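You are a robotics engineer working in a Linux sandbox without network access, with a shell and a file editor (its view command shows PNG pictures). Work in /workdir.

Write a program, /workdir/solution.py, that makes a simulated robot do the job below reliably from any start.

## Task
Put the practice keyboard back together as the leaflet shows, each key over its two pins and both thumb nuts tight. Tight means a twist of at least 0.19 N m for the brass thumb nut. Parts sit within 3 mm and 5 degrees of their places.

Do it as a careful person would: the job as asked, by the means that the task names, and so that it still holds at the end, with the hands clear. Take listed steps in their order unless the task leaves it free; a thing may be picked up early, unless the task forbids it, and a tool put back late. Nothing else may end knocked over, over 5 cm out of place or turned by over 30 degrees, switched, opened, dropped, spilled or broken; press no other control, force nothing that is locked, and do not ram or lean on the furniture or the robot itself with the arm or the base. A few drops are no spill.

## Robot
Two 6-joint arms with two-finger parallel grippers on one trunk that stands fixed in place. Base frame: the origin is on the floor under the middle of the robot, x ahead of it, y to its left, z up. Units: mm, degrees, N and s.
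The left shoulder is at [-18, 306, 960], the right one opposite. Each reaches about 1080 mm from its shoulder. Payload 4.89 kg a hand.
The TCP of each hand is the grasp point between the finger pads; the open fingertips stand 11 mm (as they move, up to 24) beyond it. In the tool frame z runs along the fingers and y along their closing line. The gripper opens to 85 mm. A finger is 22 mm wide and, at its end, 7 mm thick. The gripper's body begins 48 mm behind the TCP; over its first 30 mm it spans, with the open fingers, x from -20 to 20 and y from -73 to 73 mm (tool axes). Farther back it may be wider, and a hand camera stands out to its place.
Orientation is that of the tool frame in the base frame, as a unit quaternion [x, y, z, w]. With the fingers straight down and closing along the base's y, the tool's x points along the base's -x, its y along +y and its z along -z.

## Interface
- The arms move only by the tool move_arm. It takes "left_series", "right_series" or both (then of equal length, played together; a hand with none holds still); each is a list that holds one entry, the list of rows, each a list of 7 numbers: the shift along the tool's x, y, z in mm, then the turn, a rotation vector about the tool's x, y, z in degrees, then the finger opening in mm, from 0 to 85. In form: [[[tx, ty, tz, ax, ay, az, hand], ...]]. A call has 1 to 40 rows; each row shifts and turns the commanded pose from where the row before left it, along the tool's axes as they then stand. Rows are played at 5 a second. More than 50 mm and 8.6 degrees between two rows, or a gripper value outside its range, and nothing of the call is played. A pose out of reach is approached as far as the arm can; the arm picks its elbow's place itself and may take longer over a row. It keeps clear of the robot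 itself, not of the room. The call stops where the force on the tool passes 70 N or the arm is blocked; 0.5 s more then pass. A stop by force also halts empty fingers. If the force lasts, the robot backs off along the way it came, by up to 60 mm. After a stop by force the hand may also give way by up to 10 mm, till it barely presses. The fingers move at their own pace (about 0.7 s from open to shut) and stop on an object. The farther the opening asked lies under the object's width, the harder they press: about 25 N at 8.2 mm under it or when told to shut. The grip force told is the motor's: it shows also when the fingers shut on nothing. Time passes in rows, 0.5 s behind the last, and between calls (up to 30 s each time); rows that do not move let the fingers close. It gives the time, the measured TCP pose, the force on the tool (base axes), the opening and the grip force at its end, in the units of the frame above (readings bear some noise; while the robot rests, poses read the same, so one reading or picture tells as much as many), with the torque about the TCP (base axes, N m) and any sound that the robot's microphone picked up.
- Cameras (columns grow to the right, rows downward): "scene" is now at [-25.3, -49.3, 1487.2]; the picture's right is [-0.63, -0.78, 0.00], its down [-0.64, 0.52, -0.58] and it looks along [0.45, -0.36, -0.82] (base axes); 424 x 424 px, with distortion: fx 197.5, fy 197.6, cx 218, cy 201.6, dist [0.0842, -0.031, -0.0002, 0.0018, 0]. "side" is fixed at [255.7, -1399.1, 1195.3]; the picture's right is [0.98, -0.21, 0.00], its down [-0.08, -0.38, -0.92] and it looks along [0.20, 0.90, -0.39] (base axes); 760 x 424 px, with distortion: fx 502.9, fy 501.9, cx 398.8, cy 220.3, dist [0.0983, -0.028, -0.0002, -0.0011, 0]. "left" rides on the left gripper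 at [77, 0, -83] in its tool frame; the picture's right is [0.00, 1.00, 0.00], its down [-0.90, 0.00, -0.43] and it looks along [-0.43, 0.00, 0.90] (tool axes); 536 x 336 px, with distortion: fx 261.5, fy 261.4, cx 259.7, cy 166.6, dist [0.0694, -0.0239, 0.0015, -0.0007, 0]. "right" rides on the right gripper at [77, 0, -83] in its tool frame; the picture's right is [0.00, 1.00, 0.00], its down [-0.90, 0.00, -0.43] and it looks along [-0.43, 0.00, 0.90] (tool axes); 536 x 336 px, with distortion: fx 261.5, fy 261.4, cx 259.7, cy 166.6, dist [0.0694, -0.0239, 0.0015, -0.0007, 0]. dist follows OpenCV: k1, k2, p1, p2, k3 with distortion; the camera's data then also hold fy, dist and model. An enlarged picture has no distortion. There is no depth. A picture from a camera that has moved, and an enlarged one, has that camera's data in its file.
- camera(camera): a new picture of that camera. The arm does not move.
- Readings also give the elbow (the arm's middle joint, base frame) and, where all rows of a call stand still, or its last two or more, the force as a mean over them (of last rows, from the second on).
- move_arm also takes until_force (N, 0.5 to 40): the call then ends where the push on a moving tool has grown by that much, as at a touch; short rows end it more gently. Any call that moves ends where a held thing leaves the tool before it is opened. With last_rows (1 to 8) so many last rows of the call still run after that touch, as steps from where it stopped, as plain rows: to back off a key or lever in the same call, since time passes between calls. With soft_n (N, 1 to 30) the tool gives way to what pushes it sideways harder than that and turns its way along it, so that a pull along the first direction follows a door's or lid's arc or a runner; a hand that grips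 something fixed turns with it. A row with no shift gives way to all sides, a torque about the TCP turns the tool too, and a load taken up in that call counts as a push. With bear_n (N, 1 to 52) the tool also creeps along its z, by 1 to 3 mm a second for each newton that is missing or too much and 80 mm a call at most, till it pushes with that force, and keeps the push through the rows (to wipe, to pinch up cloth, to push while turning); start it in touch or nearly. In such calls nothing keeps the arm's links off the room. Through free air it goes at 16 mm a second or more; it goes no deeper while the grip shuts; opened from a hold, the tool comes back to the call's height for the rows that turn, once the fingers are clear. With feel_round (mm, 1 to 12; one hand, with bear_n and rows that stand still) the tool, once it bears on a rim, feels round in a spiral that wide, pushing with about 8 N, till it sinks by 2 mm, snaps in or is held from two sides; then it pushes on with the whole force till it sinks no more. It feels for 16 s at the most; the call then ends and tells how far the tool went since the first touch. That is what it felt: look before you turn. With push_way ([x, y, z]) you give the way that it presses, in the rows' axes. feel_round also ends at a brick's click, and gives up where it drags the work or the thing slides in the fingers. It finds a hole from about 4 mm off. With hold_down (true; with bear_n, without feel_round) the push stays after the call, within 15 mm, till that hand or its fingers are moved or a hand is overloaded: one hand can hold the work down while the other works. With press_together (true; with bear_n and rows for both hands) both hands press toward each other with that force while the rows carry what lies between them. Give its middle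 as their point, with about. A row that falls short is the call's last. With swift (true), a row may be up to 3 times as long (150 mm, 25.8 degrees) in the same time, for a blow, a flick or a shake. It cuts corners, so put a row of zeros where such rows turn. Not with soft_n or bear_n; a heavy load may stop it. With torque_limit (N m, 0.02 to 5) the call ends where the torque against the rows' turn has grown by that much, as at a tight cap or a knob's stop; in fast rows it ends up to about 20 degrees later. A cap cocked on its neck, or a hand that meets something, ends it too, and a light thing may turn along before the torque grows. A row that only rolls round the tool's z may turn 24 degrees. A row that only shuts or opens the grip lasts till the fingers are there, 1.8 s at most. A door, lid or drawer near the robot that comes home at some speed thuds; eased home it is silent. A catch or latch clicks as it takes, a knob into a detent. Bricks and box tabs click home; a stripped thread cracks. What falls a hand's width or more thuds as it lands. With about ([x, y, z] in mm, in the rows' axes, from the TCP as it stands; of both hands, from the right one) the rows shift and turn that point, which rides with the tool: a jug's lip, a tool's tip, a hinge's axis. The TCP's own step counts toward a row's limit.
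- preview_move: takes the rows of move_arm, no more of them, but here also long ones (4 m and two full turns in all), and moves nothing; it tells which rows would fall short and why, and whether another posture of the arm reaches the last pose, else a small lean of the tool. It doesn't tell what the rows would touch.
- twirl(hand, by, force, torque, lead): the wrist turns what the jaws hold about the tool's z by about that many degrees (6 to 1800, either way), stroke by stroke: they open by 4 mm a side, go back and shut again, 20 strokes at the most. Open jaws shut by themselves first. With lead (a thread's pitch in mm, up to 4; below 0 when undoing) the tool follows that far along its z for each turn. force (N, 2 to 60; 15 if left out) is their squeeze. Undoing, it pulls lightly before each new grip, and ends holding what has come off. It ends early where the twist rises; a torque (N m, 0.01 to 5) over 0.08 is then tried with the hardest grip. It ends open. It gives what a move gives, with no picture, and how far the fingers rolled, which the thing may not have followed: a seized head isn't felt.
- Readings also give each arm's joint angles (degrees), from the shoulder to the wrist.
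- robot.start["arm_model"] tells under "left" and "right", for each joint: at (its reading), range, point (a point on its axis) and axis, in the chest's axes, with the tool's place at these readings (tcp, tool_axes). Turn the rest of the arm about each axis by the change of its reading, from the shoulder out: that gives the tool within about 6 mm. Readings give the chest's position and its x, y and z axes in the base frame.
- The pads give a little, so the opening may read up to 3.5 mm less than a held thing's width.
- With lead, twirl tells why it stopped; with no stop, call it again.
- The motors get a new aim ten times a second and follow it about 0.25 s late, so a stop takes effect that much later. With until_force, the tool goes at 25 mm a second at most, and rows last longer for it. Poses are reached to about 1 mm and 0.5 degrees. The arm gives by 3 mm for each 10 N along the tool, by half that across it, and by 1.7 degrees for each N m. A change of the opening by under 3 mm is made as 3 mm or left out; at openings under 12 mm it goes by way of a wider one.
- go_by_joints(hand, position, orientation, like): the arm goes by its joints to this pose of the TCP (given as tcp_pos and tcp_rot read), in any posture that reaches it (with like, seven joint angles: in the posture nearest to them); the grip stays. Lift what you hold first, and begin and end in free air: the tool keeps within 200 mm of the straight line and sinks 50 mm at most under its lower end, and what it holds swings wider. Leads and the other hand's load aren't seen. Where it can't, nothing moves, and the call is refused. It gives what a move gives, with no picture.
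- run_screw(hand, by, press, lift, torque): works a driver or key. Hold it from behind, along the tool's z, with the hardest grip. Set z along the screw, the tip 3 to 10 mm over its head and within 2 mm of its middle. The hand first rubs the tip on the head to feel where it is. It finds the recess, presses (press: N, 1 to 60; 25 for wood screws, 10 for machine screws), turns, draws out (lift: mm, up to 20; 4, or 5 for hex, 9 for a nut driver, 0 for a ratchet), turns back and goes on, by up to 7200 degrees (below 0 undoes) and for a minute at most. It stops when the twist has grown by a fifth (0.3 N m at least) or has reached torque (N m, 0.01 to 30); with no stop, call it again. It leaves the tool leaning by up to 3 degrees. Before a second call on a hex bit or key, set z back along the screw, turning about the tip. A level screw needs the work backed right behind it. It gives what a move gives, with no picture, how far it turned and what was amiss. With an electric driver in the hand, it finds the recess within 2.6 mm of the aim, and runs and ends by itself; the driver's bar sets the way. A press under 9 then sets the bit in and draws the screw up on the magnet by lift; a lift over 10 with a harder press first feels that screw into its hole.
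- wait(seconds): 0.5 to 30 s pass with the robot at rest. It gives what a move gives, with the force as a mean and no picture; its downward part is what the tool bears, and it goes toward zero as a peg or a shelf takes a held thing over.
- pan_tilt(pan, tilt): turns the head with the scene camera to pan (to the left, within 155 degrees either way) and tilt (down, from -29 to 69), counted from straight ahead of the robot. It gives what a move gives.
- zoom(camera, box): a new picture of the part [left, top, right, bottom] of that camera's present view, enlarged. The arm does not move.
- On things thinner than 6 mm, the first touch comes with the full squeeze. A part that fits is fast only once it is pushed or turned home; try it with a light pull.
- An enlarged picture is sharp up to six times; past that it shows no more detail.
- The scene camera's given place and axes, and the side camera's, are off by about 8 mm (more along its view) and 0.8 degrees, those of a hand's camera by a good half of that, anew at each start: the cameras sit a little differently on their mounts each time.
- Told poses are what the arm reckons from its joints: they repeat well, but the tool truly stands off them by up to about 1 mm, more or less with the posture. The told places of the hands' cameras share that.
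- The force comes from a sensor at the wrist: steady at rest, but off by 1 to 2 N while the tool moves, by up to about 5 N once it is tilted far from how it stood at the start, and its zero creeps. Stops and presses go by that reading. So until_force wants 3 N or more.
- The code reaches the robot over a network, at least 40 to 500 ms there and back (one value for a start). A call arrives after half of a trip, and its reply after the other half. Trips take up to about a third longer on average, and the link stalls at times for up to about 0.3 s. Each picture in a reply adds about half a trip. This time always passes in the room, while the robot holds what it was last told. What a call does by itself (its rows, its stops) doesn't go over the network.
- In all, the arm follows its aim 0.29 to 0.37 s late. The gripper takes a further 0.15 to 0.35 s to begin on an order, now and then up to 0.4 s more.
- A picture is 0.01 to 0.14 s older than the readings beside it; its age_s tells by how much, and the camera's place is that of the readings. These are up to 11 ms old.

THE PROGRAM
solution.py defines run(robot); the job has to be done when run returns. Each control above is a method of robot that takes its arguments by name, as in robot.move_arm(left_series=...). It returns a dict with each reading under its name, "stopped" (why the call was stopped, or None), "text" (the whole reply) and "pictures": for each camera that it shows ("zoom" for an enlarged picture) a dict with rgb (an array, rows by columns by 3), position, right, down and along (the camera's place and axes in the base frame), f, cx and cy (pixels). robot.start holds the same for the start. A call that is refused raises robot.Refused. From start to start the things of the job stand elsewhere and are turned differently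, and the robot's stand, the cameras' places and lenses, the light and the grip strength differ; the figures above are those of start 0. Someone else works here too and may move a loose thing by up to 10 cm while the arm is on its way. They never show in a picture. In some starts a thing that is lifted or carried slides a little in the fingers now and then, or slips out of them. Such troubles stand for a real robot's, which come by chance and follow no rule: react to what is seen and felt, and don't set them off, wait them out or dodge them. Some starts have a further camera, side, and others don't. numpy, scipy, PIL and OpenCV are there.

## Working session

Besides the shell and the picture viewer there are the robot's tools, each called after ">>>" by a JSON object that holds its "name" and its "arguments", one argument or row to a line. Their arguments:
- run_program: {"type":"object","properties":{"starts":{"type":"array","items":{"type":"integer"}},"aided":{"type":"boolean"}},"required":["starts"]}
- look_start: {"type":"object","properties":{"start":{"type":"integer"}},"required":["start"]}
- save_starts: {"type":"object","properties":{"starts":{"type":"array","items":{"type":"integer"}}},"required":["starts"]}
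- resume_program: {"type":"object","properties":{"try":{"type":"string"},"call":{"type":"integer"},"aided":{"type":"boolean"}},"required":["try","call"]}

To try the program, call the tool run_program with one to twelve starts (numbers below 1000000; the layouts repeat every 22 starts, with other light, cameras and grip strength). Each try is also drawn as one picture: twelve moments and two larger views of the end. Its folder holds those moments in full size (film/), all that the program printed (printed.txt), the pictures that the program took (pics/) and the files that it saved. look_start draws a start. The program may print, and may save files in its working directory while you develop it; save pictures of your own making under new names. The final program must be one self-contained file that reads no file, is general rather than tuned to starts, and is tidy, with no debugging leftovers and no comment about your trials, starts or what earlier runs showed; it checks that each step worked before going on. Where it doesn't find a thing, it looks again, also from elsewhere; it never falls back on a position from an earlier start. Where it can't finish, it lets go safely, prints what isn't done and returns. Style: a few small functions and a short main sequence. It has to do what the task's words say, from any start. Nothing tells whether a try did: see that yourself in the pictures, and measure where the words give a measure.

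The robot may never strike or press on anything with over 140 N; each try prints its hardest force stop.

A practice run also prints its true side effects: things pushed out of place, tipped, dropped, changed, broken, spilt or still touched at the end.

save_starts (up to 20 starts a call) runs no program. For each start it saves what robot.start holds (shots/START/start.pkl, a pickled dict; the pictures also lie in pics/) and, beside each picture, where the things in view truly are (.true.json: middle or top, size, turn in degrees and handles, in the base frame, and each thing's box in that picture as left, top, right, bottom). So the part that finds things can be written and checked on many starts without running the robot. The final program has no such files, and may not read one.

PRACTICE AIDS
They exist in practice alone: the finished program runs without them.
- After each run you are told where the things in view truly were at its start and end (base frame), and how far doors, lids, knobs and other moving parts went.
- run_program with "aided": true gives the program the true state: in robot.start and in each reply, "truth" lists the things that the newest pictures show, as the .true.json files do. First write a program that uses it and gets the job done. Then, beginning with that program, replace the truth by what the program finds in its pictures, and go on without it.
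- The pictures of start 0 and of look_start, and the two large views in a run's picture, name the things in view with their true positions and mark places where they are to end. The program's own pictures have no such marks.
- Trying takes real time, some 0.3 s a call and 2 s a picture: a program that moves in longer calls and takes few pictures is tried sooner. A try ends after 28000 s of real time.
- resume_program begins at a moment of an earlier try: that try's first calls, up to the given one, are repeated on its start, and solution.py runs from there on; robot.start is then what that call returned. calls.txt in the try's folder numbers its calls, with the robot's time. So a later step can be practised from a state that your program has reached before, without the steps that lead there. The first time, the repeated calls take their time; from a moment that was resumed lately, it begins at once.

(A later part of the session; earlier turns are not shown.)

```bash
cd /workdir && cat src/f_find.py src/g_plan.py
```

```text
# ---------------------------------------------------------------- finding things

HUES = {'red': 0, 'orange': 32, 'yellow': 56, 'green': 130, 'teal': 180, 'blue': 228, 'purple': 290}
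ROLLS = (0, 90, -90, 180)


def has_colour(rgb, colour):
    """Tells the kit's colours in a picture that is balanced on the mat."""
    red, yellow = (np.log((rgb[..., k] + 5) / (rgb[..., k + 1] + 5)) for k in (0, 1))
    light = rgb.max(-1)
    return {'white': (light > 130) & (abs(red) < 0.11) & (abs(yellow) < 0.2),
            'black': (light < 60) & (abs(red) < 0.2) & (yellow > -0.12) | (light < 25),
            'brown': (red > 0.22) & (red < 1.0) & (red > yellow - 0.03),
            'green': (red < -0.3) & (yellow > 0.15),
            'brass': (yellow > 0.7) & (yellow > 3 * red) & (light > 50),
            'red': (red > 0.7) & (yellow < 0.35)}[colour]


def colour_votes(views, grid, colour):
    """For each point of the grid, the share of the views in which it has that colour."""
    votes, count = np.zeros((2, *grid.shape[:2]), np.float32)
    for view in views:
        shown = view.shows(grid.reshape(-1, 3)).reshape(votes.shape)
        rgb = view.colours(view.project(grid))
        mat = rgb[shown & (blueness(rgb) > 0.01) & (rgb.min(2) > 40) & (rgb.max(2) < 220)]
        if len(mat) > 300:
            balanced = rgb / np.percentile(mat, 60, axis=0) * (100, 125, 150)
            balanced[rgb.min(2) > 215] = 255
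            votes += shown & has_colour(balanced, colour)
            count += shown
    return votes / np.maximum(count, 1)


def patches(votes, grid, width, length, apart=0.7):
    """Level poses of the rectangles of that size that the votes fill best."""
    step = norm(grid[0, 1] - grid[0, 0])
    x, y = np.meshgrid(*[np.arange(-int(length * 0.65 / step) - 4, int(length * 0.65 / step) + 5) * step] * 2)
    yaws, scores = np.arange(0, 180, 4.0), []
    for c, s in zip(np.cos(np.radians(yaws)), np.sin(np.radians(yaws))):
        out = np.maximum(abs(c * x + s * y) - width / 2, abs(c * y - s * x) - length / 2)
        inside, rim = out < 0, (out > 2) & (out < 10)
        scores.append(cv2.filter2D(votes, -1, inside / inside.sum() - 0.7 * rim / rim.sum()))
    fill, yaws = np.max(scores, 0), yaws[np.argmax(scores, 0)] + heading(grid[0, 1] - grid[0, 0])
    while fill.max() > 0.12:
        at = np.unravel_index(fill.argmax(), fill.shape)
        pose = shift(*grid[at]) @ turn(z=yaws[at])
        yield pose
        fill[(abs(apply(inv(pose), grid)[..., :2]) < (width / 2 + 5, length * apart)).all(2)] = 0


def marks_match(thing, views, others):
    """From -1 to 1: whether the holes and dots that should be in sight are there."""
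    total, count = 0.0, 0.5
    for view, (point, beside, face, colour) in itertools.product(views, thing.shape.marks):
        pair = np.array([point, beside], float)
        facing = unit(apply(inv(thing.pose), view.pose[:3, 3]) - point)[2] * face
        if facing > 0.25 and in_sight(thing, pair, view, others).all():
            spot, plain = view.colours(view.project(apply(thing.pose, pair))) + 10
            r, g, b = spot / plain
            tint = np.array([r - (g + b) / 2, 0.866 * (g - b)])
            if colour == 'hole':
                match = np.clip((0.8 - g) * 5, -1, 1) * min(1.0, plain.max() / 80)
            else:
                off = (heading(tint) - HUES[colour] + 180) % 360 - 180
                match = 2 * np.exp(-(off / 22) ** 2) * min(1.0, norm(tint) / 0.1) - 1
            total, count = total + match * facing, count + facing
    return total / count


def nearest_views(views, point):
    return sorted((view for view in views if view.shows(point[None])), key=lambda v: norm(v.pose[:3, 3] - point))[:4]


def rated(guess, views, slack, others):
    """A fit with a score by its edges and marks, of about 1 for a clear match."""
    support, thing = fit(guess, views, slack, others, searches=2)
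    return support + 0.3 * marks_match(thing, views, others) - 0.04 * (thing.pose[2, 2] < 0.5), thing


def readings(patch, shapes, rolls, views, mat, others):
    """Each of the shapes fitted to a patch in each way that it may lie."""
    found, views = [], nearest_views(views, patch[:3, 3])
    beyond = (abs(apply(inv(mat), patch[:3, 3])[:2]) - MAT.size[:2] / 2).max()
    ground = mat[2, 3] - np.interp(beyond, (-5, 15), (0, MAT.size[2] - 2))
    slack = np.array([6, 8, 1.5, 0.5, 1.5, 2.5] if beyond < -20 else [7, 9, 4, 3, 10, 2.5])
    for shape, roll, yaw in itertools.product(shapes, rolls, (0, 180)):
        if not (yaw and shape in (STRIP, RAIL, NUT) or roll == 180 and shape in (RAIL, NUT)):
            pose = at_height(patch, ground + shape.size[0 if roll % 180 else 2] / 2) @ turn(z=yaw) @ turn(y=roll)
            found.append(rated(Thing(shape, pose @ shift(*-shape.middle)), views,
                               slack[[2, 1, 0, 5, 4, 3]] if roll % 180 else slack, others))
    return found


def discover(shapes, views, mat, known):
    """Finds as many of the wanted parts as the views show, apart from the known things."""
    found = []
    for colour, length in sorted({(shape.colour, shape.size[1]) for shape in shapes}, reverse=True):
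        alike = [shape for shape in shapes if (shape.colour, shape.size[1]) == (colour, length)]
        grid = ground_grid(mat @ shift(0, 50, alike[0].size[2] / 2 - 2), 500, 265, 2.5)
        votes = colour_votes(views, grid, colour)
        for rolls, enough, apart in ((ROLLS[:1], 0.85, 0.7), (ROLLS, 0.65, 0.7), (ROLLS, 0.45, 0.25)):
            if not alike:
                break
            for thing in known + found:
                votes[thing.distance(grid.reshape(-1, 3)).reshape(votes.shape) < 4] = 0
            spots = itertools.islice(patches(votes, grid, alike[0].size[0], length, apart), len(alike) + 2)
            scored = [pair for patch in spots
                      for pair in readings(patch, dict.fromkeys(alike), rolls, views, mat, known + found)]
            for score, thing in sorted(scored, key=lambda pair: -pair[0]):
                thing.score = score
                if score > enough and thing.shape in alike and not any(map(thing.overlaps, known + found)):
                    found.append(thing)
                    alike.remove(thing.shape)
    return found


def spot_frame(views, mat):
    """Finds the key frame by the wider of its red felts."""
    grid = ground_grid(mat @ shift(z=29), 500, 260, 2.5)
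    spots = itertools.islice(patches(colour_votes(views, grid, 'red'), grid, 58, 188), 1)
    return best(fit(Thing(FRAME, at_height(patch, mat[2, 3] + 3) @ turn(z=yaw) @ shift(y=37)),
                    nearest_views(views, patch[:3, 3]), (8, 8, 6, 1, 1, 2), searches=2)
                for patch in spots for yaw in (90, -90))


# ---------------------------------------------------------------- planning

BACK_OFF = 130.0


class Bench:
    """The arms, and what is known of the mat, the key frame and the parts."""

    def __init__(self, robot):
        self.robot, self.arms = robot, [Arm(robot, 'right'), Arm(robot, 'left')]
        self.mat, self.frame, self.loose, self.seated = None, None, [], []

    def other(self, arm):
        return self.arms[arm is self.arms[0]]

    def seeing(self):
        return [arm for arm in self.arms if arm.calibrated]

    def furniture(self):
        """The mat, the table with what stands at its back, and the leaflet that leans behind the mat."""
        return [Thing(MAT, self.mat), Thing(TABLE, self.mat), Thing(LEAFLET, self.mat @ shift(0, 205, -9) @ turn(x=-30))]

    def keyboard(self):
        if self.frame is None:
            return []
        return [Thing(shape, self.frame @ seat) for shape, seat in [(FRAME, shift()), (PINS, shift())] + self.seated]

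    def things(self, but=None):
        return [thing for thing in self.keyboard() + self.loose if thing is not but]


@functools.cache
def hand_shape(opening):
    return Shape('hand', None, hand_boxes(opening), spacing=8)


def has_room(arm, pose, opening, obstacles, margin):
    """Whether the arm reaches the pose with its hand and wrist clear of the obstacles."""
    if not arm.reaches(pose):
        return False
    hand, wrist = Thing(hand_shape(round(opening)), pose), arm.posture(pose)[3]
    return all(thing.distance(wrist).min() > 68 and (thing.distance(pose[None, :3, 3]) > 220 or hand.gap(thing) > margin)
               for thing in obstacles)


class Grip:
    """A way to hold a part: the tool's pose in the part's axes, the width between the fingers, and the part's
    pose in the tool's axes. Fingers that close askew swivel the part into line with them."""

    def __init__(self, spot, way, width, skew=0):
        tool = way @ shift(z=-tip_reach(width))
        self.pose, self.width, self.held = spot @ turn(z=skew) @ tool, width, inv(spot @ tool)
        self.span = (width + 22 * abs(np.sin(np.radians(skew)))) / np.cos(np.radians(skew))


def roll_of(pose):
    """How far round its length from its top the side lies that a part turns up."""
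    return max(ROLLS, key=lambda roll: (pose @ turn(y=roll))[2, 2])


def top_grips(shape, pitches=(0,), roll=0, skews=(0,)):
    """Grips from above, with their costs: best is a deep, upright one near the middle, with an end in view."""
    boxes = [box for box in shape.boxes if box[2] < 0 < box[3]]
    box = np.r_[boxes[0][:2], boxes[-1][2:4], 0, shape.size[2]] if roll else boxes[-1]
    width, height = (box[1::2] - box[::2])[[2, 0] if roll % 180 else [0, 2]]
    places = [y for y in range(-100, 101, 10) if box[2] + 12 <= y <= box[3] - 8 or y == 0]
    depths = [depth for depth in (9, 7, 5.5) if depth < shape.size[2] - 2]
    for y, depth, flip, pitch, skew in itertools.product(places, depths, (0, 180), pitches, skews):
        unseen = max(0.0, abs(shape.middle[1] + shape.size[1] / 2 * (1 if flip else -1) - y) - 76)
        cost = abs(y - shape.middle[1]) / 10 + unseen / 3 + (abs(pitch) + abs(skew)) / 5 - depth * 0.7 + (not flip)
        lift = height / 2 - depth + 8 * abs(np.sin(np.radians(pitch)))
        spot = shift(box[:2].mean(), y, box[4:].mean()) @ turn(y=roll) @ shift(z=lift)
        grip = Grip(spot, turn(z=flip + 90) @ DOWN @ turn(y=pitch), width, skew)
        grip.about = (y, depth, flip, pitch, roll, skew)
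        yield cost, grip


def end_grip(shape, end, flip):
    """A grip on one end (1 or -1) of a part, with the fingers in line with it."""
    box = max(shape.boxes, key=lambda box: (box[2:4] * end).max())
    spot = shift(box[:2].mean(), end * ((box[2:4] * end).max() - 20), box[4:].mean())
    return Grip(spot, turn(x=90 * end) @ turn(z=90 + flip), box[1] - box[0])


def cheapest_first(options):
    return [option[1:] for option in sorted(options, key=lambda option: option[0])]


def twins(thing):
    """The poses in which a part fills the same room."""
    return [thing.pose @ turn(z=yaw) for yaw in TWINS.get(thing.shape, (0,))]


def way_in(arm, thing, grip, play, obstacles, margin):
    """The twin pose of the thing at which the hand can come down to the grip with that much play, if any."""
    for pose in sorted(twins(thing), key=lambda twin: abs(arm.posture(twin @ grip.pose)[2])):
        tool = pose @ grip.pose
        if arm.reaches(shift(z=100) @ tool) and has_room(arm, tool, grip.span + play, obstacles, margin):
            return pose
    return None


def plan_transfer(bench, thing, seat):
    """An arm and a grip that suit a part both where it lies and at its seat, the play of the open
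    fingers, and how far over the seat they have to let go."""
    around = bench.furniture() + bench.things(but=thing)
    pitches, drops = ((0,), (2.5,)) if thing.shape is NUT else ((0, -10, 10, -20, 20), (0.5, 1.5, 3.5, 5, 6.5))
    options = [(cost + drop * 0.4 + (14 - play) / 2 + norm(thing.middle - arm.base) / 200, arm, grip, play, drop)
               for cost, grip in top_grips(thing.shape, pitches) for arm in bench.seeing()
               for play in (14, 7) for drop in drops]
    at_part = functools.cache(lambda arm, grip, play: way_in(arm, thing, grip, play, around, 1.5) is not None)
    at_seat = functools.cache(lambda arm, grip, drop: way_in(
        arm, Thing(thing.shape, bench.frame @ shift(z=drop) @ seat), grip, 4, around, 0.6) is not None)
    return next(((arm, grip, play, drop) for arm, grip, play, drop in cheapest_first(options)
                 if at_part(arm, grip, play) and at_seat(arm, grip, drop)), None)


def swivels_freely(bench, thing, grip, around):
    """Whether a part stays on the mat and clear of the rest while that grip turns it."""
    swivel = to_six(grip.held @ grip.pose)
    swept = [Thing(thing.shape, thing.pose @ grip.pose @ from_six(swivel * t) @ inv(grip.pose)) for t in (0.3, 0.6, 1)]
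    on_mat = (abs(apply(inv(bench.mat), swept[-1].middle)[:2]) < MAT.size[:2] / 2).all()
    return on_mat and all(part.gap(other) > 2 for part in swept for other in around[2:])


def plan_lift(bench, thing):
    """An arm, a grip and the play of the open fingers for just lifting a part, however far off it lies."""
    around = bench.furniture() + bench.things(but=thing)
    for skews in ((0,), (-15, 15, -25, 25, -35, 35, -45, 45, -55, 55)):
        options = [(cost + abs(grip.pose[1, 3]) / 3 + (14 - play) / 2 + norm(thing.middle - arm.base) / 200, arm, grip, play)
                   for cost, grip in top_grips(thing.shape, (-45, -38, -30, -15, 0, 15, 30, 38, 45), roll_of(thing.pose), skews)
                   for arm in bench.seeing() for play in (14, 7) if grip.span + play <= WIDE_OPEN]
        for arm, grip, play in cheapest_first(options):
            if way_in(arm, thing, grip, play, around, 1.5) is not None and (
                    skews == (0,) or swivels_freely(bench, thing, grip, around)):
                return arm, grip, play
    return None


def plan_put_down(bench, arm, roll):
    """The held part as it would lie, rolled that far, on a free place of the mat within the arm's easy reach."""
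    shape, around = arm.held.shape, bench.furniture() + bench.things()
    spots = ground_grid(bench.mat, 420, 160, 20).reshape(-1, 3)
    spots = spots[np.min([thing.distance(spots) for thing in around[2:]], 0) > 30]
    spots = spots[abs(norm((spots - arm.base)[:, :2], axis=1) - 600) < 220]
    facing = heading((arm.aim @ arm.held.pose)[:3, 1]) - 90
    for spot, yaw, room in cheapest_first((norm(spot - arm.aim[:3, 3]) + abs(yaw) - 20 * room, spot, yaw, room)
                                          for spot in spots for yaw in range(-180, 180, 15) for room in (30, 17)):
        part = Thing(shape, shift(*spot) @ turn(z=facing + yaw) @ turn(y=-roll) @ shift(*-shape.middle))
        part.pose = shift(z=spot[2] - part.corners[:, 2].min()) @ part.pose
        tool = part.pose @ inv(arm.held.pose)
        if ((abs(apply(inv(bench.mat), part.corners)[:, :2]) < MAT.size[:2] / 2 - 5).all()
                and arm.reaches(shift(z=100) @ tool) and all(part.gap(other) > room for other in around[2:])
                and has_room(arm, tool, arm.width + 10, around, 0.5)):
            return part
    raise Trouble(f'there is no free place for the {shape.name}')


def plan_turn_over(bench, arm, roll):
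    """Where over the mat the other arm can take the held part by an end and roll it upright, for this arm to take
    it back from above: the part's pose before and after, and the two grips."""
    helper, shape, around = bench.other(arm), arm.held.shape, bench.furniture() + bench.things()
    options = [(norm(spot - helper.base) + abs(yaw) * 2 + height - slope * 3, spot + height * UP, yaw, slope)
               for spot in ground_grid(bench.mat, 360, 120, 60).reshape(-1, 3)
               for height in (130, 180) for yaw in (0, -20, 20) for slope in (30, 15, 0)]
    regrips = [grip for grip, in cheapest_first(top_grips(shape))[:12]]
    for (spot, yaw, slope), end, flip in itertools.product(cheapest_first(options), (1, -1), (0, 180)):
        hold = end_grip(shape, end, flip)
        after = (shift(*spot) @ turn(z=heading(helper.base - spot) - 90 * end + yaw) @ turn(x=slope * end)
                 @ shift(*-shape.middle))
        before = after @ shift(*hold.pose[:3, 3]) @ turn(y=-roll) @ shift(*-hold.pose[:3, 3])
        hands = [Thing(hand_shape(40), part @ hold.pose) for part in (before, after)]
        if (all(has_room(helper, hand.pose @ shift(z=-back), 40, around, 20) for hand in hands for back in (0, BACK_OFF))
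                and has_room(arm, before @ inv(arm.held.pose), 50, around + hands[:1], 12)):
            for regrip in regrips:
                if has_room(arm, after @ regrip.pose, 50, around + hands[1:], 12):
                    return before, after, hold, regrip
    raise Trouble(f'the {shape.name} cannot be turned upright')
```

```bash
cd /workdir && cat src/h_look.py src/i_act.py src/x_dev.py src/y_main.py
```

```text
# ---------------------------------------------------------------- looking round

CRUISE = MAT_HEIGHT + 95


def rise(arm, **options):
    """Straight up, till the hand and what it holds are over everything on the mat."""
    if arm.raised(arm.aim, CRUISE)[2, 3] > arm.aim[2, 3] + 1:
        arm.go(arm.raised(arm.aim, CRUISE), **options)


def cruise(arm, goal, opening=None):
    """Takes the hand to a pose, or as far down toward it as is clear of everything on the mat."""
    rise(arm)
    arm.go(*(arm.raised(pose, CRUISE) for pose in arm.route(goal)), opening=opening, rest=2)
    off = to_six(inv(arm.aim) @ arm.pose)
    if norm(off[:3]) > 3:
        arm.aim = shift(*(arm.pose - arm.aim)[:3, 3]) @ arm.aim @ turn(*off[3:] / 2)


def park(arm):
    home = shift(330, arm.side * 640, 1100) @ turn(z=arm.side * 30) @ DOWN
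    if norm((arm.aim - home)[:3, 3]) > 20:
        arm.go(at_height(arm.aim, max(arm.aim[2, 3], 1000)))
        cruise(arm, home)


def travel(bench, arm, goal, opening=None):
    park(bench.other(arm))
    cruise(arm, goal, opening)


def view_from(bench, arm, target, far, yaw, tilt=(0, 0, 0), aside=0.0, points=None):
    """Looks at the target from a pose as near to the wanted one as the arm and the room allow."""
    inward = np.cross(unit((target - arm.base) * (1, 1, 0)), UP)
    sight = shift(*-apply(CAMERA, (aside, -0.18 * far, far)))
    for lean, spin in cheapest_first((abs(lean) + abs(spin) / 5, lean, spin)
                                     for lean in range(-30, 50, 10) for spin in range(-175, 180, 25)):
        pose = shift(*target) @ turn(*inward * lean) @ turn(*tilt) @ turn(z=yaw + spin) @ DOWN @ sight
        if has_room(arm, pose, WIDE_OPEN, bench.furniture(), 40):
            travel(bench, arm, pose, WIDE_OPEN)
            return [arm.look(points)]
    return []


def arm_for(bench, point, arms):
    """The arm nearest to a point, with a preference for the one nearest to the mat."""
    main = min(arms, key=lambda arm: norm(bench.mat[:3, 3] - arm.base))
    return min(arms, key=lambda arm: norm(point - arm.base) - 200 * (arm is main))


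def wide_views(bench, spots, arms, far=330):
    """Whole pictures of spots on the mat, first with one arm and then with the other."""
    spots = apply(bench.mat, [(u, v, 0) for u, v in spots])
    return [view for arm in arms for spot in spots if arm_for(bench, spot, arms) is arm
            for view in view_from(bench, arm, spot, far, heading(bench.mat[:3, 1]))]


def survey(bench, arms, columns=5):
    spots = [(u, v) for k, u in enumerate(np.linspace(420, -420, columns)) for v in (-130, 130)[::1 - 2 * (k % 2)]]
    return wide_views(bench, spots, arms, far=430 - 20 * columns)


def close_views(bench, thing):
    """Enlarged pictures of a part from its two sides."""
    arm = arm_for(bench, thing.middle, bench.seeing())
    along = unit(thing.pose[:3, 1] * (1, 1, 0))
    around = np.vstack([thing.corners + offset for offset in corners([(-15, 15, -15, 15, 0, 0)])])
    return [view for tilt in (-24, 24) for view in
            view_from(bench, arm, thing.middle, 270, heading(thing.middle - arm.base), along * tilt, points=around)]


def calibrate(bench, arm):
    """Learns how the hand's camera sits on its mount, from six views of the key frame."""
    frame = Thing(FRAME, bench.frame)
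    yaw, views = heading(frame.middle - arm.base), []
    for far in (290, 340):
        for spin, pitch, roll, aside in ((-75, 0, 0, 0), (0, -25, 0, -110), (0, 22, 0, 0),
                                         (0, 0, -20, 110), (0, 0, 20, -110), (75, 0, 0, 0)):
            tilt = apply(turn(z=yaw), (roll, pitch, 0))
            views += view_from(bench, arm, frame.middle, far, yaw + spin, tilt, aside, frame.corners)
        pose, agreeing = solve_mount(arm.mount, solve_mount(arm.mount, bench.frame, views)[0], views)
        LOG('calibrate', arm.name, len(views), agreeing, to_six(arm.mount), to_six(pose))
        if agreeing >= max(5, 0.7 * len(views)):
            bench.frame, arm.calibrated = pose, True
            return


def take_stock(bench, views):
    """Forgets the loose parts that the views should show and don't, and searches them for missing ones."""
    for thing in list(bench.loose):
        near = [view for view in nearest_views(views, thing.middle) if view.shows(thing.corners).all()]
        if near and fit(thing, near, (1, 1, 1, 0.3, 0.3, 0.3), bench.things(but=thing), searches=0)[0] < 0.4:
            LOG('gone', thing.shape.name)
            bench.loose.remove(thing)
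    missing = [shape for shape, _, _ in STEPS[len(bench.seated):]]
    for thing in bench.loose:
        missing.remove(thing.shape)
    bench.loose += discover(missing, views, bench.mat, bench.things() + bench.furniture()[2:])
    LOG('stock', len(bench.loose) + len(bench.seated), 'sought', len(missing), keep=views)


def look_over(bench):
    """Finds the mat, the key frame and the parts, and calibrates the cameras of the arms that are near."""
    bench.mat = at_height(spot_mat(View(bench.robot.start['pictures']['scene'])), MAT_HEIGHT)
    for columns in (5, 7):
        views = survey(bench, bench.arms, columns)
        for arm in bench.arms[::-1]:
            frame = spot_frame(views, bench.mat)[1]
            if frame and any(view.mount is arm.mount for view in views):
                bench.frame = bench.frame if bench.seeing() else frame.pose
                calibrate(bench, arm)
        views = [view for view in views if any(view.mount is arm.mount for arm in bench.seeing())]
        support, mat = fit(Thing(MAT, bench.mat), views, (12, 12, 0.5, 0.05, 0.05, 1), searches=4)
        if support > 0.5:
            bench.mat = shift(*mat.pose[:3, 3]) @ turn(z=heading(mat.pose[:3, 0]))
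            return take_stock(bench, views)
    raise Trouble('the mat with the key frame was not found')


def choose(bench, shape):
    """Of the loose parts of a shape: one that lies on the key frame, or else the easiest to take."""
    def ease(part):
        room = [part.gap(other) for other in bench.things(but=part)]
        return room[0] < 20 and part.middle[2] > bench.frame[2, 3] + 18 or room[0] < 0, part.pose[2, 2] * 50 + min(25, *room)
    return max((part for part in bench.loose if part.shape is shape), key=ease, default=None)


def locate(bench, shape, columns):
    """A close look at a loose part of that shape. Where it isn't there, it is sought nearby and then everywhere."""
    if not choose(bench, shape):
        take_stock(bench, survey(bench, bench.seeing(), columns))
    thing = choose(bench, shape)
    if not thing:
        raise Trouble(f'the {shape.name} was not found')
    views, others = close_views(bench, thing), bench.things(but=thing)
    patch = shift(*thing.middle) @ turn(z=heading(thing.pose[:3, 1]) - 90)
    score, seen = best([rated(thing, views, (3, 3, 3, 2, 4, 2), others)]
                       + readings(patch, [shape], ROLLS, views, bench.mat, others))
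    LOG('close', round(score, 2), to_six(inv(thing.pose) @ seen.pose), 'at', apply(inv(bench.mat), seen.middle).round(), roll_of(seen.pose), keep=views, things=[seen])
    if score > 0.55:
        thing.pose = seen.pose
        return thing
    bench.loose.remove(thing)
    u, v, _ = apply(inv(bench.mat), thing.middle)
    take_stock(bench, wide_views(bench, [(u - 80, v - 40), (u, v + 40), (u + 80, v - 40)], bench.seeing(), far=300))
    raise Trouble(f'the {shape.name} is not where it was expected')


def see_frame(bench, views, hiding=()):
    """Follows the key frame, which slides easily."""
    others = bench.things()[1:] + list(hiding)
    support, frame = fit(Thing(FRAME, bench.frame), views, (3, 3, 0.7, 0.15, 0.15, 1), others)
    if support < 0.55:
        support, frame = best(fit(Thing(FRAME, bench.frame @ shift(x, y)), views, (8, 8, 0.7, 0.15, 0.15, 4), others, 2)
                              for x in range(-100, 101, 20) for y in range(-100, 101, 20))
    LOG('   frame', round(support, 2), to_six(inv(bench.frame) @ frame.pose))
    if support < 0.5:
        raise Trouble('the key frame does not show clearly')
    bench.frame = frame.pose


def overhang(thing, view):
    """From 0 to 1: how much the colour just inside a white key's near end differs from that a little farther in."""
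    if thing.shape.colour != 'white':
        return 0.0
    ends = [(box[:2].mean(), y, box[5]) for box in thing.shape.boxes for y in box[2:4]
            if abs(y - thing.shape.middle[1]) == thing.shape.size[1] / 2]
    end = np.array(min(ends, key=lambda point: norm(apply(thing.pose, point) - view.pose[:3, 3])))
    pair = apply(thing.pose, end - np.sign(end[1]) * np.array([(0, 1, 0), (0, 5, 0)]))
    outer, inner = view.colours(view.project(pair)) + 30
    return np.interp(abs(np.log(outer / inner)).max(), (0.1, 0.3), (0, 1))


def see_held(arm, view):
    """Finds how the part lies in the fingers, where it may have slid or swung."""
    gripped, tips = Thing(arm.held.shape, arm.pose @ arm.held.pose), arm.pose @ shift(z=tip_reach(arm.width) - 4)
    scored = [fit(gripped, [view], (0.7, 0.3, 0.1, 0.2, 0.3, 0.5))]
    swings, slack = (0, -4, 4, -9, 9, -15, 15), (0.7, 3, 1.5, 2, 0.3, 0.5)
    if gripped.shape is NUT:  # too small for one picture to tell its height and tilt
        swings, slack = (0,), (0.7, 3, 0.05, 0.1, 0.1, 0.1)
    for swing, slide in itertools.product(swings, (0, -8, 8, -16, 16)):
        guess = Thing(gripped.shape, tips @ turn(y=swing) @ inv(tips) @ gripped.pose @ shift(y=slide))
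        scored.append(fit(guess, [view], slack))
    score, thing = best((support - 0.15 * overhang(seen, view) - 0.04 * np.log1p(abs(seen.corners - gripped.corners).max()),
                         seen) for support, seen in scored)
    LOG('   held', round(score, 2), round(scored[0][0], 2), to_six(inv(gripped.pose) @ thing.pose), keep=[view], things=[thing])
    if score < 0.3:
        raise Trouble(f'the {thing.shape.name} does not show clearly in the fingers')
    return thing


# ---------------------------------------------------------------- handling parts

def settle(arm, goal):
    """Corrects the aim for what the arm stands off it, on the way to a goal nearby."""
    return arm.aim @ inv(arm.pose) @ goal


def feel_to(arm, aim, force=5, step=2):
    """Moves gently until the hand is there or touches something."""
    stopped = arm.move([aim], step=step, until_force=force)
    if stopped and 'force' not in stopped:
        raise Trouble(f'the {arm.name} arm was {stopped}')


def close_on(arm, goal, grip, shape):
    """Brings the open fingers round a part and shuts them."""
    feel_to(arm, settle(arm, goal), step=3)
    LOG('   down', to_six(inv(goal) @ arm.pose))
    if norm((arm.pose - goal)[:3, 3]) > 3.5:
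        raise Trouble(f'the fingers met something on their way to the {shape.name}')
    arm.go(arm.aim, opening=0)
    LOG('   closed', arm.width, arm.force)
    if abs(arm.width - grip.width) > 3.5:
        raise Trouble(f'the fingers missed the {shape.name}')
    arm.held = Thing(shape, grip.held)


def let_go(arm, play):
    arm.move([arm.aim], opening=arm.width + play, rest=2)
    arm.held = None


def pick(bench, arm, thing, grip, play):
    others = bench.things(but=thing)
    thing.pose = way_in(arm, thing, grip, play, bench.furniture() + others, 1.5)
    travel(bench, arm, thing.pose @ grip.pose, grip.span + play)
    arm.go(shift(z=45) @ thing.pose @ grip.pose, rest=2)
    view = arm.look()
    support, seen = fit(thing, [view], (1.5, 1.5, 0.7, 0.3, 0.3, 0.7), others)
    LOG('pregrasp', arm.name, grip.about, play, round(support, 2), to_six(inv(thing.pose) @ seen.pose), keep=[view], things=[seen])
    if support < 0.4:
        raise Trouble(f'the {thing.shape.name} is no longer where it was')
    arm.go(shift(z=25) @ seen.pose @ grip.pose, rest=1)
    close_on(arm, seen.pose @ grip.pose, grip, thing.shape)
    bench.loose.remove(thing)
    rise(arm, step=20)


def put_down(bench, arm, roll):
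    """Lays the held part on a free place of the mat."""
    part = plan_put_down(bench, arm, roll)
    goal = part.pose @ inv(arm.held.pose)
    travel(bench, arm, goal)
    feel_to(arm, settle(arm, goal), force=4, step=4)
    LOG('put down', to_six(inv(goal) @ arm.pose), apply(inv(bench.mat), part.middle))
    let_go(arm, 10)
    bench.loose.append(part)
    rise(arm, step=20)


def turn_over(bench, arm, roll):
    """The other hand takes the held part by an end, rolls it upright and hands it back."""
    helper, shape = bench.other(arm), arm.held.shape
    before, after, hold, regrip = plan_turn_over(bench, arm, roll)
    travel(bench, arm, before @ inv(arm.held.pose))
    arm.go(before @ inv(arm.held.pose), rest=2)
    taking = see_held(arm, arm.look()).pose @ hold.pose
    cruise(helper, taking @ shift(z=-BACK_OFF), hold.width + 18)
    helper.go(taking @ shift(z=-BACK_OFF), taking @ shift(z=-30), step=25, rest=2)
    close_on(helper, taking, hold, shape)
    let_go(arm, 16)
    arm.go(shift(*after[:3, 2] * 70) @ arm.aim, step=20)
    helper.go(*helper.route(after @ hold.pose), rest=2)
    taking = helper.pose @ hold.held @ regrip.pose
    arm.go(*arm.route(taking @ shift(z=-70)), taking @ shift(z=-25), opening=regrip.width + 18, rest=2)
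    close_on(arm, taking, regrip, shape)
    let_go(helper, 16)
    helper.go(helper.aim @ shift(z=-BACK_OFF), step=25)


def lay_ready(bench, thing):
    """Lays a part that is too far off, hemmed in or not upright where it can be taken to its seat.
    If it can't be lifted, a part that is in the way is moved instead."""
    neighbours = sorted((other for other in bench.loose if other is not thing and other.gap(thing) < 20), key=thing.gap)
    for part in [thing] + neighbours:
        plan = plan_lift(bench, part)
        if plan:
            arm, roll = plan[0], roll_of(part.pose)
            pick(bench, arm, part, *plan[1:])
            if roll and part.shape in (NUT, RAIL):
                return put_down(bench, arm, roll * 0.55)
            if roll:
                turn_over(bench, arm, roll)
            return put_down(bench, arm, 0)
    raise Trouble(f'the fingers cannot get at the {thing.shape.name}')


def free_hands(bench):
    """After a mishap: lays down what a hand still holds, notes where a part was lost, and lifts the hands clear."""
    for arm in sorted(bench.arms, key=lambda arm: arm.held is not None):
        arm.move([arm.aim], rest=3)
        if arm.held and arm.width > 4:
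            rise(arm, step=10)
            put_down(bench, arm, roll_of(arm.pose @ arm.held.pose))
        elif arm.held:
            lost = Thing(arm.held.shape, arm.pose @ arm.held.pose)
            bench.loose.append(Thing(lost.shape, shift(z=bench.mat[2, 3] - lost.corners[:, 2].min()) @ lost.pose))
        if arm.opening == 0:
            let_go(arm, 6)
        rise(arm, step=20)


# ---------------------------------------------------------------- assembling

def line_up(bench, arm, over):
    """Steers the held part to a pose over the frame, until a picture of both shows it there."""
    allowed = np.array((0.35, 0.35, 1.5) if arm.held.shape is NUT else (0.6, 0.8, 2.0))
    for attempt in range(8):
        view = arm.look()
        part = see_held(arm, view)
        see_frame(bench, [view], [part])
        goal = min(twins(Thing(part.shape, bench.frame @ over)), key=lambda twin: angle(twin[:3, 0], part.pose[:3, 0]))
        miss = apply(inv(goal), part.corners) - part.shape.corners
        LOG('   miss', abs(miss).max(0))
        if (abs(miss) < allowed * max(1.0, attempt / 2.5)).all():
            return
        square = (np.ptp(miss, axis=0) < allowed * 1.2).all()
        step = shift(*goal[:3, :3] @ -(miss.min(0) + miss.max(0)) / 2) if square else goal @ inv(part.pose)
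        arm.go(step @ arm.aim, step=12, rest=2)
    raise Trouble(f'the {arm.held.shape.name} could not be lined up')


def lower_on(bench, arm, seat, entry, drop):
    """Lowers the held part over its pins, feeling for anything in its way."""
    for gap in (4, 8, 6):
        line_up(bench, arm, shift(z=entry + gap) @ seat)
        over, low_enough = arm.aim, arm.pose[2, 3] - entry - gap + max(drop + 1.5, 4)
        feel_to(arm, shift(z=drop - entry - gap) @ over)
        LOG('lowered', round(low_enough - arm.pose[2, 3], 1), 'drop', drop, arm.force)
        if arm.pose[2, 3] > low_enough and arm.held.shape is NUT:
            arm.move([arm.aim], rest=2, bear_n=4, feel_round=4)
            LOG('felt', round(low_enough - arm.pose[2, 3], 1))
        if arm.pose[2, 3] < low_enough:
            return
        arm.go(over, step=8, rest=2)
    raise Trouble(f'the {arm.held.shape.name} does not go over its pins')


def is_seated(bench, shape, seat):
    """Looks whether a part lies on its seat."""
    thing = Thing(shape, bench.frame @ seat)
    views = close_views(bench, thing)
    see_frame(bench, views, [thing])
    support, seen = best(fit(Thing(shape, bench.frame @ shift(z=z) @ seat), views, (1, 1, 3, 2, 1, 0.5), bench.keyboard(), 2)
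                         for z in (0, 6))
    miss = apply(inv(bench.frame @ seat), seen.corners) - shape.corners
    LOG('seated', round(support, 2), to_six(inv(bench.frame @ seat) @ seen.pose), abs(miss).max(0), keep=views, things=[seen])
    return support > 0.5 and norm(miss.mean(0)) < 2.2 and norm(miss, axis=1).max() < 3.5


def carry_to_seat(bench, thing, seat, entry, arm, grip, play, drop):
    pick(bench, arm, thing, grip, play)
    seated = Thing(thing.shape, bench.frame @ shift(z=drop) @ seat)
    travel(bench, arm, way_in(arm, seated, grip, 4, bench.furniture() + bench.things(), 0.6) @ grip.pose)
    lower_on(bench, arm, seat, entry, drop)
    let_go(arm, 4)
    rise(arm, step=20)


def assemble(bench, shape, seat, entry):
    """Does one step of the leaflet, and starts it anew after a mishap."""
    for attempt in range(DEV.get('tries', 9)):
        try:
            thing = locate(bench, shape, columns=6 + attempt % 3)
            plan = not roll_of(thing.pose) and plan_transfer(bench, thing, seat)
            if not plan:
                lay_ready(bench, thing)
                continue
            carry_to_seat(bench, thing, seat, entry, *plan)
            bench.loose.append(Thing(shape, bench.frame @ seat))
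        except Trouble as trouble:
            print(trouble)
            LOG('TROUBLE', trouble, [apply(inv(bench.frame), a.pose[:3, 3]) for a in bench.arms if a.held])
            free_hands(bench)
        near = [part for part in bench.loose if part.shape is shape and norm((part.pose - bench.frame @ seat)[:2, 3]) < 15]
        if near and is_seated(bench, shape, seat):
            bench.loose.remove(near[0])
            return bench.seated.append((shape, seat))
    raise Trouble(f'the {shape.name} could not be seated')


def twirl_down(bench, arm, nut):
    """Looks where the nut stands on its stud, and gives it a round of strokes. Tells whether it has become tight."""
    grip = cheapest_first(top_grips(NUT))[0][0]
    goal = min((twin @ grip.pose for twin in twins(nut)), key=lambda tool: abs(arm.posture(tool)[2]))
    travel(bench, arm, goal, grip.width + 14)
    arm.go(shift(z=15) @ goal, step=10, rest=2)
    view, before = arm.look(), inv(bench.frame) @ nut.pose
    see_frame(bench, [view], [nut])
    support, seen = best(fit(Thing(NUT, bench.frame @ before @ shift(z=z)), [view], (0.3, 0.3, 2, 0.05, 0.05, 0.05))
                         for z in (0, -3))
    LOG('  nut', round(support, 2), to_six(inv(bench.frame) @ seen.pose), keep=[view], things=[seen])
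    if support < 0.5:
        raise Trouble('the thumb nut does not show on its stud')
    goal, nut.pose = seen.pose @ inv(nut.pose) @ goal, seen.pose
    feel_to(arm, settle(arm, goal), step=3)
    stopped = arm.twirl(by=800, lead=THREAD_PITCH, torque=TIGHT)
    LOG('TWIRL', arm.reply['fingers rolled'], to_six(inv(goal) @ arm.pose))
    return 'the torque asked for' in (stopped or '')


def tighten(bench, start):
    """Turns a nut till it stands on the rail and has twice held the torque."""
    nut, held = Thing(NUT, bench.frame @ start), 0
    arm = arm_for(bench, nut.middle, bench.seeing())
    for _ in range(12):
        try:
            held = held + 1 if twirl_down(bench, arm, nut) else 0
        except Trouble as trouble:
            print(trouble)
            LOG('TROUBLE', trouble)
        if held >= 2 and (inv(bench.frame @ start) @ nut.pose)[2, 3] < 2.5 - THREAD_LENGTH:
            return
    raise Trouble('a thumb nut could not be tightened')


import pickle, base64, zlib, time, traceback
np.set_printoptions(precision=2, suppress=True, linewidth=190)
DEV = dict(n=0, calls=0, bench=None, t0=time.time(), clock=0)
def LOG(*a, keep=None, things=()):
    tag = ''
    if keep is not None:
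        DEV['n'] += 1; tag = f" #{DEV['n']}"
        pickle.dump(dict(views=[dict(v.__dict__, rgb=v.rgb.astype(np.uint8)) for v in keep], things=[(t.shape.name, t.pose) for t in things],
                         state=STATE(), text=' '.join(map(str, a))), open(f"k{DEV['n']:03d}.pkl", 'wb'))
    open('log.txt', 'a').write(f"[{DEV['calls']}|{DEV['clock']:.0f}|{time.time() - DEV['t0']:.0f}] " + ' '.join(map(str, a)) + tag + '\n')
def STATE():
    b = DEV['bench']
    return dict(mat=b.mat, frame=b.frame, loose=[(t.shape.name, t.pose) for t in b.loose], seated=len(b.seated),
                arms=[dict(mount=a.mount, calibrated=a.calibrated, aim=a.aim, opening=a.opening, held=a.held and (a.held.shape.name, a.held.pose)) for a in b.arms],
                start={'arm_model': b.robot.start['arm_model'], 'chest position': b.robot.start['chest position'],
                       'lens': {a.name: dict({k: a.lens[k] for k in ('f', 'cx', 'cy')}, size=a.lens['rgb'].shape) for a in b.arms}})
class Counting:
    def __init__(s, robot): s.r = robot; s.start = dict(robot.start); s.Refused = robot.Refused
    def __getattr__(s, k):
        def call(**kw):
            if time.time() - DEV['t0'] > DEV.get('limit', 2400): raise SystemError('dev time limit')
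            DEV['calls'] += 1; r = getattr(s.r, k)(**kw); DEV['clock'] = r.get('clock', DEV['clock'])
            if r.get('stopped') or r.get('sound') or 'hear' in r['text'] or 'sound' in r['text']:
                LOG('   !', k, str(r.get('stopped'))[:100], [l for l in r['text'].splitlines() if 'sound' in l or 'hear' in l])
            return r
        return call
def dev_bench(robot):
    robot = Counting(robot)
    if RESUME:
        st = pickle.loads(zlib.decompress(base64.b64decode(RESUME))); SH = {s.name: s for s, _, _ in STEPS}
        robot.start.update(st['start']); robot.start['pictures'] = {n: dict(l, rgb=np.zeros(l['size'])) for n, l in st['start']['lens'].items()}
    b = DEV['bench'] = Bench(robot)
    if RESUME:
        b.mat, b.frame, b.loose, b.seated = st['mat'], st['frame'], [Thing(SH[n], p) for n, p in st['loose']], [s[:2] for s in STEPS[:st['seated']]]
        for a, d in zip(b.arms, st['arms']):
            a.__dict__.update(d); a.held = a.held and Thing(SH[a.held[0]], a.held[1])
    return b

def run(robot):
    bench = dev_bench(robot)
    globals()['print'] = lambda *a: None
    try:
        if not RESUME: look_over(bench)
        for shape, seat, entry in STEPS[len(bench.seated):]:
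            LOG('=== STEP', len(bench.seated), shape.name, keep=[])
            assemble(bench, shape, seat, entry)
        for start in THREAD_STARTS:
            tighten(bench, start)
        for arm in bench.arms: park(arm)
        LOG('DONE')
    except Exception:
        LOG(traceback.format_exc()[-700:])
```

```bash
cd /workdir && cat tools/build.py tools/sub.py tools/lib.py tools/digest.py tools/t25.py tools/t24.py tools/show.py; ls runs | tail -30; du -sh runs; df -h . | tail -1
```

```text
import sys,glob,pickle,zlib,base64
res=None
if len(sys.argv)>1: res=base64.b64encode(zlib.compress(pickle.dumps(pickle.load(open(sys.argv[1],'rb'))['state']))).decode()
open('/workdir/solution.py','w').write(''.join(open(f).read() for f in sorted(glob.glob('/workdir/src/*.py')))+f'\nRESUME = {res!r}\n')
def sub(f,a,b):
    f='/workdir/src/'+f+'.py';s=open(f).read();assert s.count(a)==1,(f,a,s.count(a));open(f,'w').write(s.replace(a,b))
def put(f,name,text):
    """replace a top-level def/class (or a method when name starts with spaces)"""
    import re
    f='/workdir/src/'+f+'.py';s=open(f).read();ind=len(name)-len(name.lstrip())
    i=s.index('\n'+name)+1;m=re.compile(r'\n\n+(?= {0,%d}\S)|\n*\Z'%ind if ind else r'\n\n\n(?=\S)|\n*\Z').search(s,i)
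    open(f,'w').write(s[:i]+text.strip('\n')+s[m.start():])
import pickle,glob,sys,time,os
from PIL import Image
for f in sorted(glob.glob('/workdir/src/[a-w]_*.py')): exec(compile(open(f).read(),f,'exec'))
np.set_printoptions(precision=2,suppress=True,linewidth=190)
def asview(d,mounts=None):
    v=View.__new__(View);v.__dict__.update(d);v.rgb=v.rgb.astype(np.float32)
    if mounts: v.mount=mounts[d['arm']]
    return v
def survey(i):
    d=pickle.load(open(glob.glob(f'/workdir/runs/00[89]_start{i}/survey.pkl')[0],'rb'))
    d['mounts']={'left':np.eye(4),'right':np.eye(4)}
    if os.path.exists(f'/workdir/cal/{i}.pkl'): d.update(pickle.load(open(f'/workdir/cal/{i}.pkl','rb')))
    d['views']=[asview(v,d['mounts']) for v in d['views']];return d
def topview(views,T,hx,hy,res):
    G=ground_grid(T,hx,hy,res);P=G.reshape(-1,3);best=np.full(len(P),1e9);out=np.zeros((len(P),3),np.uint8)
    for v in views:
        c=norm(P-v.pose[:3,3],axis=1);ok=c<best;ok[ok]=v.shows(P[ok]);out[ok]=v.colours(v.project(G)).reshape(-1,3)[ok];best[ok]=c[ok]
    return out.reshape(G.shape)[::-1].copy()
def grid(ims,cols,f):
    ims=list(ims)+[ims[0]*0]*(-len(ims)%cols)
    Image.fromarray(np.vstack([np.hstack(ims[r:r+cols]) for r in range(0,len(ims),cols)]).astype(np.uint8)).save(f)
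def closeups(name):
    m=pickle.load(open('/workdir/cal/0.pkl','rb'))['mounts']['right'];out=[]
    for f in sorted(glob.glob(f'/workdir/runs/006_start0/{name}_?.pkl')):
        v=View(pickle.load(open(f,'rb')));v.mount=m;out.append(v)
    return out
def overlay(v,things,sc=1,col=(0,255,0)):
    im=cv2.resize(v.rgb.astype(np.uint8),None,fx=sc,fy=sc,interpolation=cv2.INTER_CUBIC)
    for t in things:
        E=t.shape.edges;eye=apply(inv(t.pose),v.pose[:3,3])
        E=E[np.einsum('nkj,nj->nk',E[:,2:],unit(eye-E[:,0])).max(1)>.1];E=E[in_sight(t,E[:,0],v,())]
        for u in v.project(apply(t.pose,E[:,0])): cv2.circle(im,tuple(int(round(x)) for x in (u+.5)*sc-.5),1 if sc>=1 else 0,col,-1)
    return im
def pad(im,w=536,h=336):
    o=np.zeros((h,w,3),np.uint8);o[:min(h,im.shape[0]),:min(w,im.shape[1])]=im[:h,:w];return o
DEBUG=True
SH={s.name:s for s in KEYS+[BLACK,STRIP,CHEEK,RAIL,NUT,FRAME]}
class Fake:
    def __init__(s,st): s.start=st
def bench_of(i):
    d=survey(i);b=Bench(Fake(d['start']));b.mat=d['matfit'];f=pickle.load(open(f'/workdir/cal/found{i}.pkl','rb'))
    b.frame=f[0][1];b.loose=[Thing(SH[n],p) for n,p in f[1:]]
    for a in b.arms: a.calibrated=any(v.arm==a.name and v.tag=='survey' for v in d['views'])
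    return b
def LOG(*a,**k): print(*a)
def kept(run,n):
    d=pickle.load(open(glob.glob(f'/workdir/runs/{run}/k{int(n):03d}.pkl')[0],'rb'))
    d['views']=[asview(v) for v in d['views']];d['things']=[Thing(SH[n],p) for n,p in d['things']];return d
def bench_from(d):
    st=d['state'];s=dict(survey(0)['start']);s.update(st['start']);b=Bench(Fake(s))
    b.mat, b.frame, b.loose, b.seated = st['mat'], st['frame'], [Thing(SH[n], p) for n, p in st['loose']], [s[:2] for s in STEPS[:st['seated']]]
    for a, e in zip(b.arms, st['arms']):
        a.__dict__.update(e); a.held = a.held and Thing(SH[a.held[0]], a.held[1]);a.pose=a.aim.copy()
    return b
import sys,glob,re
# digest.py RUN: one line per start with the troubles by step
for f in sorted(glob.glob(f'/workdir/runs/{sys.argv[1]}*/log.txt'),key=lambda f:int(re.findall(r'start(\d+)',f)[0])):
    out=[];step='';L=open(f).read().splitlines()
    for l in L:
        t=l.split('] ',1)[-1]
        if 'STEP' in t: step=' '.join(t.split()[2:4])
        elif 'TROUBLE' in t or 'heard' in t or ('!' in t[:5] and 'as was asked' not in t and 'torque asked' not in t) or t.startswith(('put down','felt')):
            t=re.sub(r"TROUBLE |the |; the commanded.*one|\[\]|array|dot key|stopped in row|move_arm",'',t).strip()
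            if t.startswith('put down'): t='put'
            if t.startswith('!') and 'left tool' in t and 'heard' not in t: continue
            out.append((f'\n  <{step}> ' if step else '')+t[:95]);step=''
    print(f.split('/')[3],' | '.join(out),'\n  =>',[l for l in L if l.strip()][-1][:100])
exec(open('tools/lib.py').read())
ims=[]
for a in sys.argv[2:]:
    run,n,*k=a.split(':');d=kept(sys.argv[1]+'_start'+run,n);v=d['views'][int(k[0]) if k else 0]
    sc=min(400/v.size[0],280/v.size[1]);im=pad(cv2.resize(overlay(v,d['things'],1),None,fx=sc,fy=sc,interpolation=cv2.INTER_AREA),400,280);cv2.putText(im,a,(5,20),0,.6,(255,0,0),2);ims.append(im)
grid(ims,4,'view/m.png')
exec(open('tools/lib.py').read())
ims=[]
for a in sys.argv[1:]:
    run,n,*k=a.split(':');d=kept(run,n);v=d['views'][int(k[0]) if k else 0];b=bench_from(d);t=Thing(FRAME,b.frame)
    im=v.rgb.astype(np.uint8).copy();E=FRAME.edges;eye=apply(inv(t.pose),v.pose[:3,3])
    E=E[np.einsum('nkj,nj->nk',E[:,2:],unit(eye-E[:,0])).max(1)>.1];E=E[in_sight(t,E[:,0],v,b.things()[1:]+d['things'])]
    for u in v.project(apply(t.pose,E[:,0])): cv2.circle(im,tuple(int(round(x)) for x in u),1,(0,255,0),-1)
    im=pad(im);cv2.putText(im,a,(5,20),0,.6,(255,0,0),2);ims.append(im)
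grid(ims,3,'view/m.png')
exec(open('/workdir/tools/lib.py').read())
# show.py run scale cols n n ...
ims=[];sc=float(sys.argv[2])
for n in sys.argv[4:]:
    d=kept(sys.argv[1],n)
    for v in d['views']:
        im=pad(overlay(v,d['things'],sc),int(536*sc),int(336*sc));cv2.putText(im,n,(5,20),0,.7,(255,255,0),2);ims.append(im)
grid(ims,int(sys.argv[3]),'/workdir/view/m.png')
008_start9
009_start11
009_start12
009_start13
009_start14
009_start15
009_start16
009_start17
009_start18
009_start19
009_start20
009_start21
010_start0
011_start0
012_start0
013_start0
014_start5
014_start6
015_start5
016_start5
017_start5
018_start5
019_start0
019_start1
019_start12
019_start13
019_start14
019_start17
019_start2
019_start9
2.2G	runs
/dev/vda        252G  3.8G   78G   5% /
```

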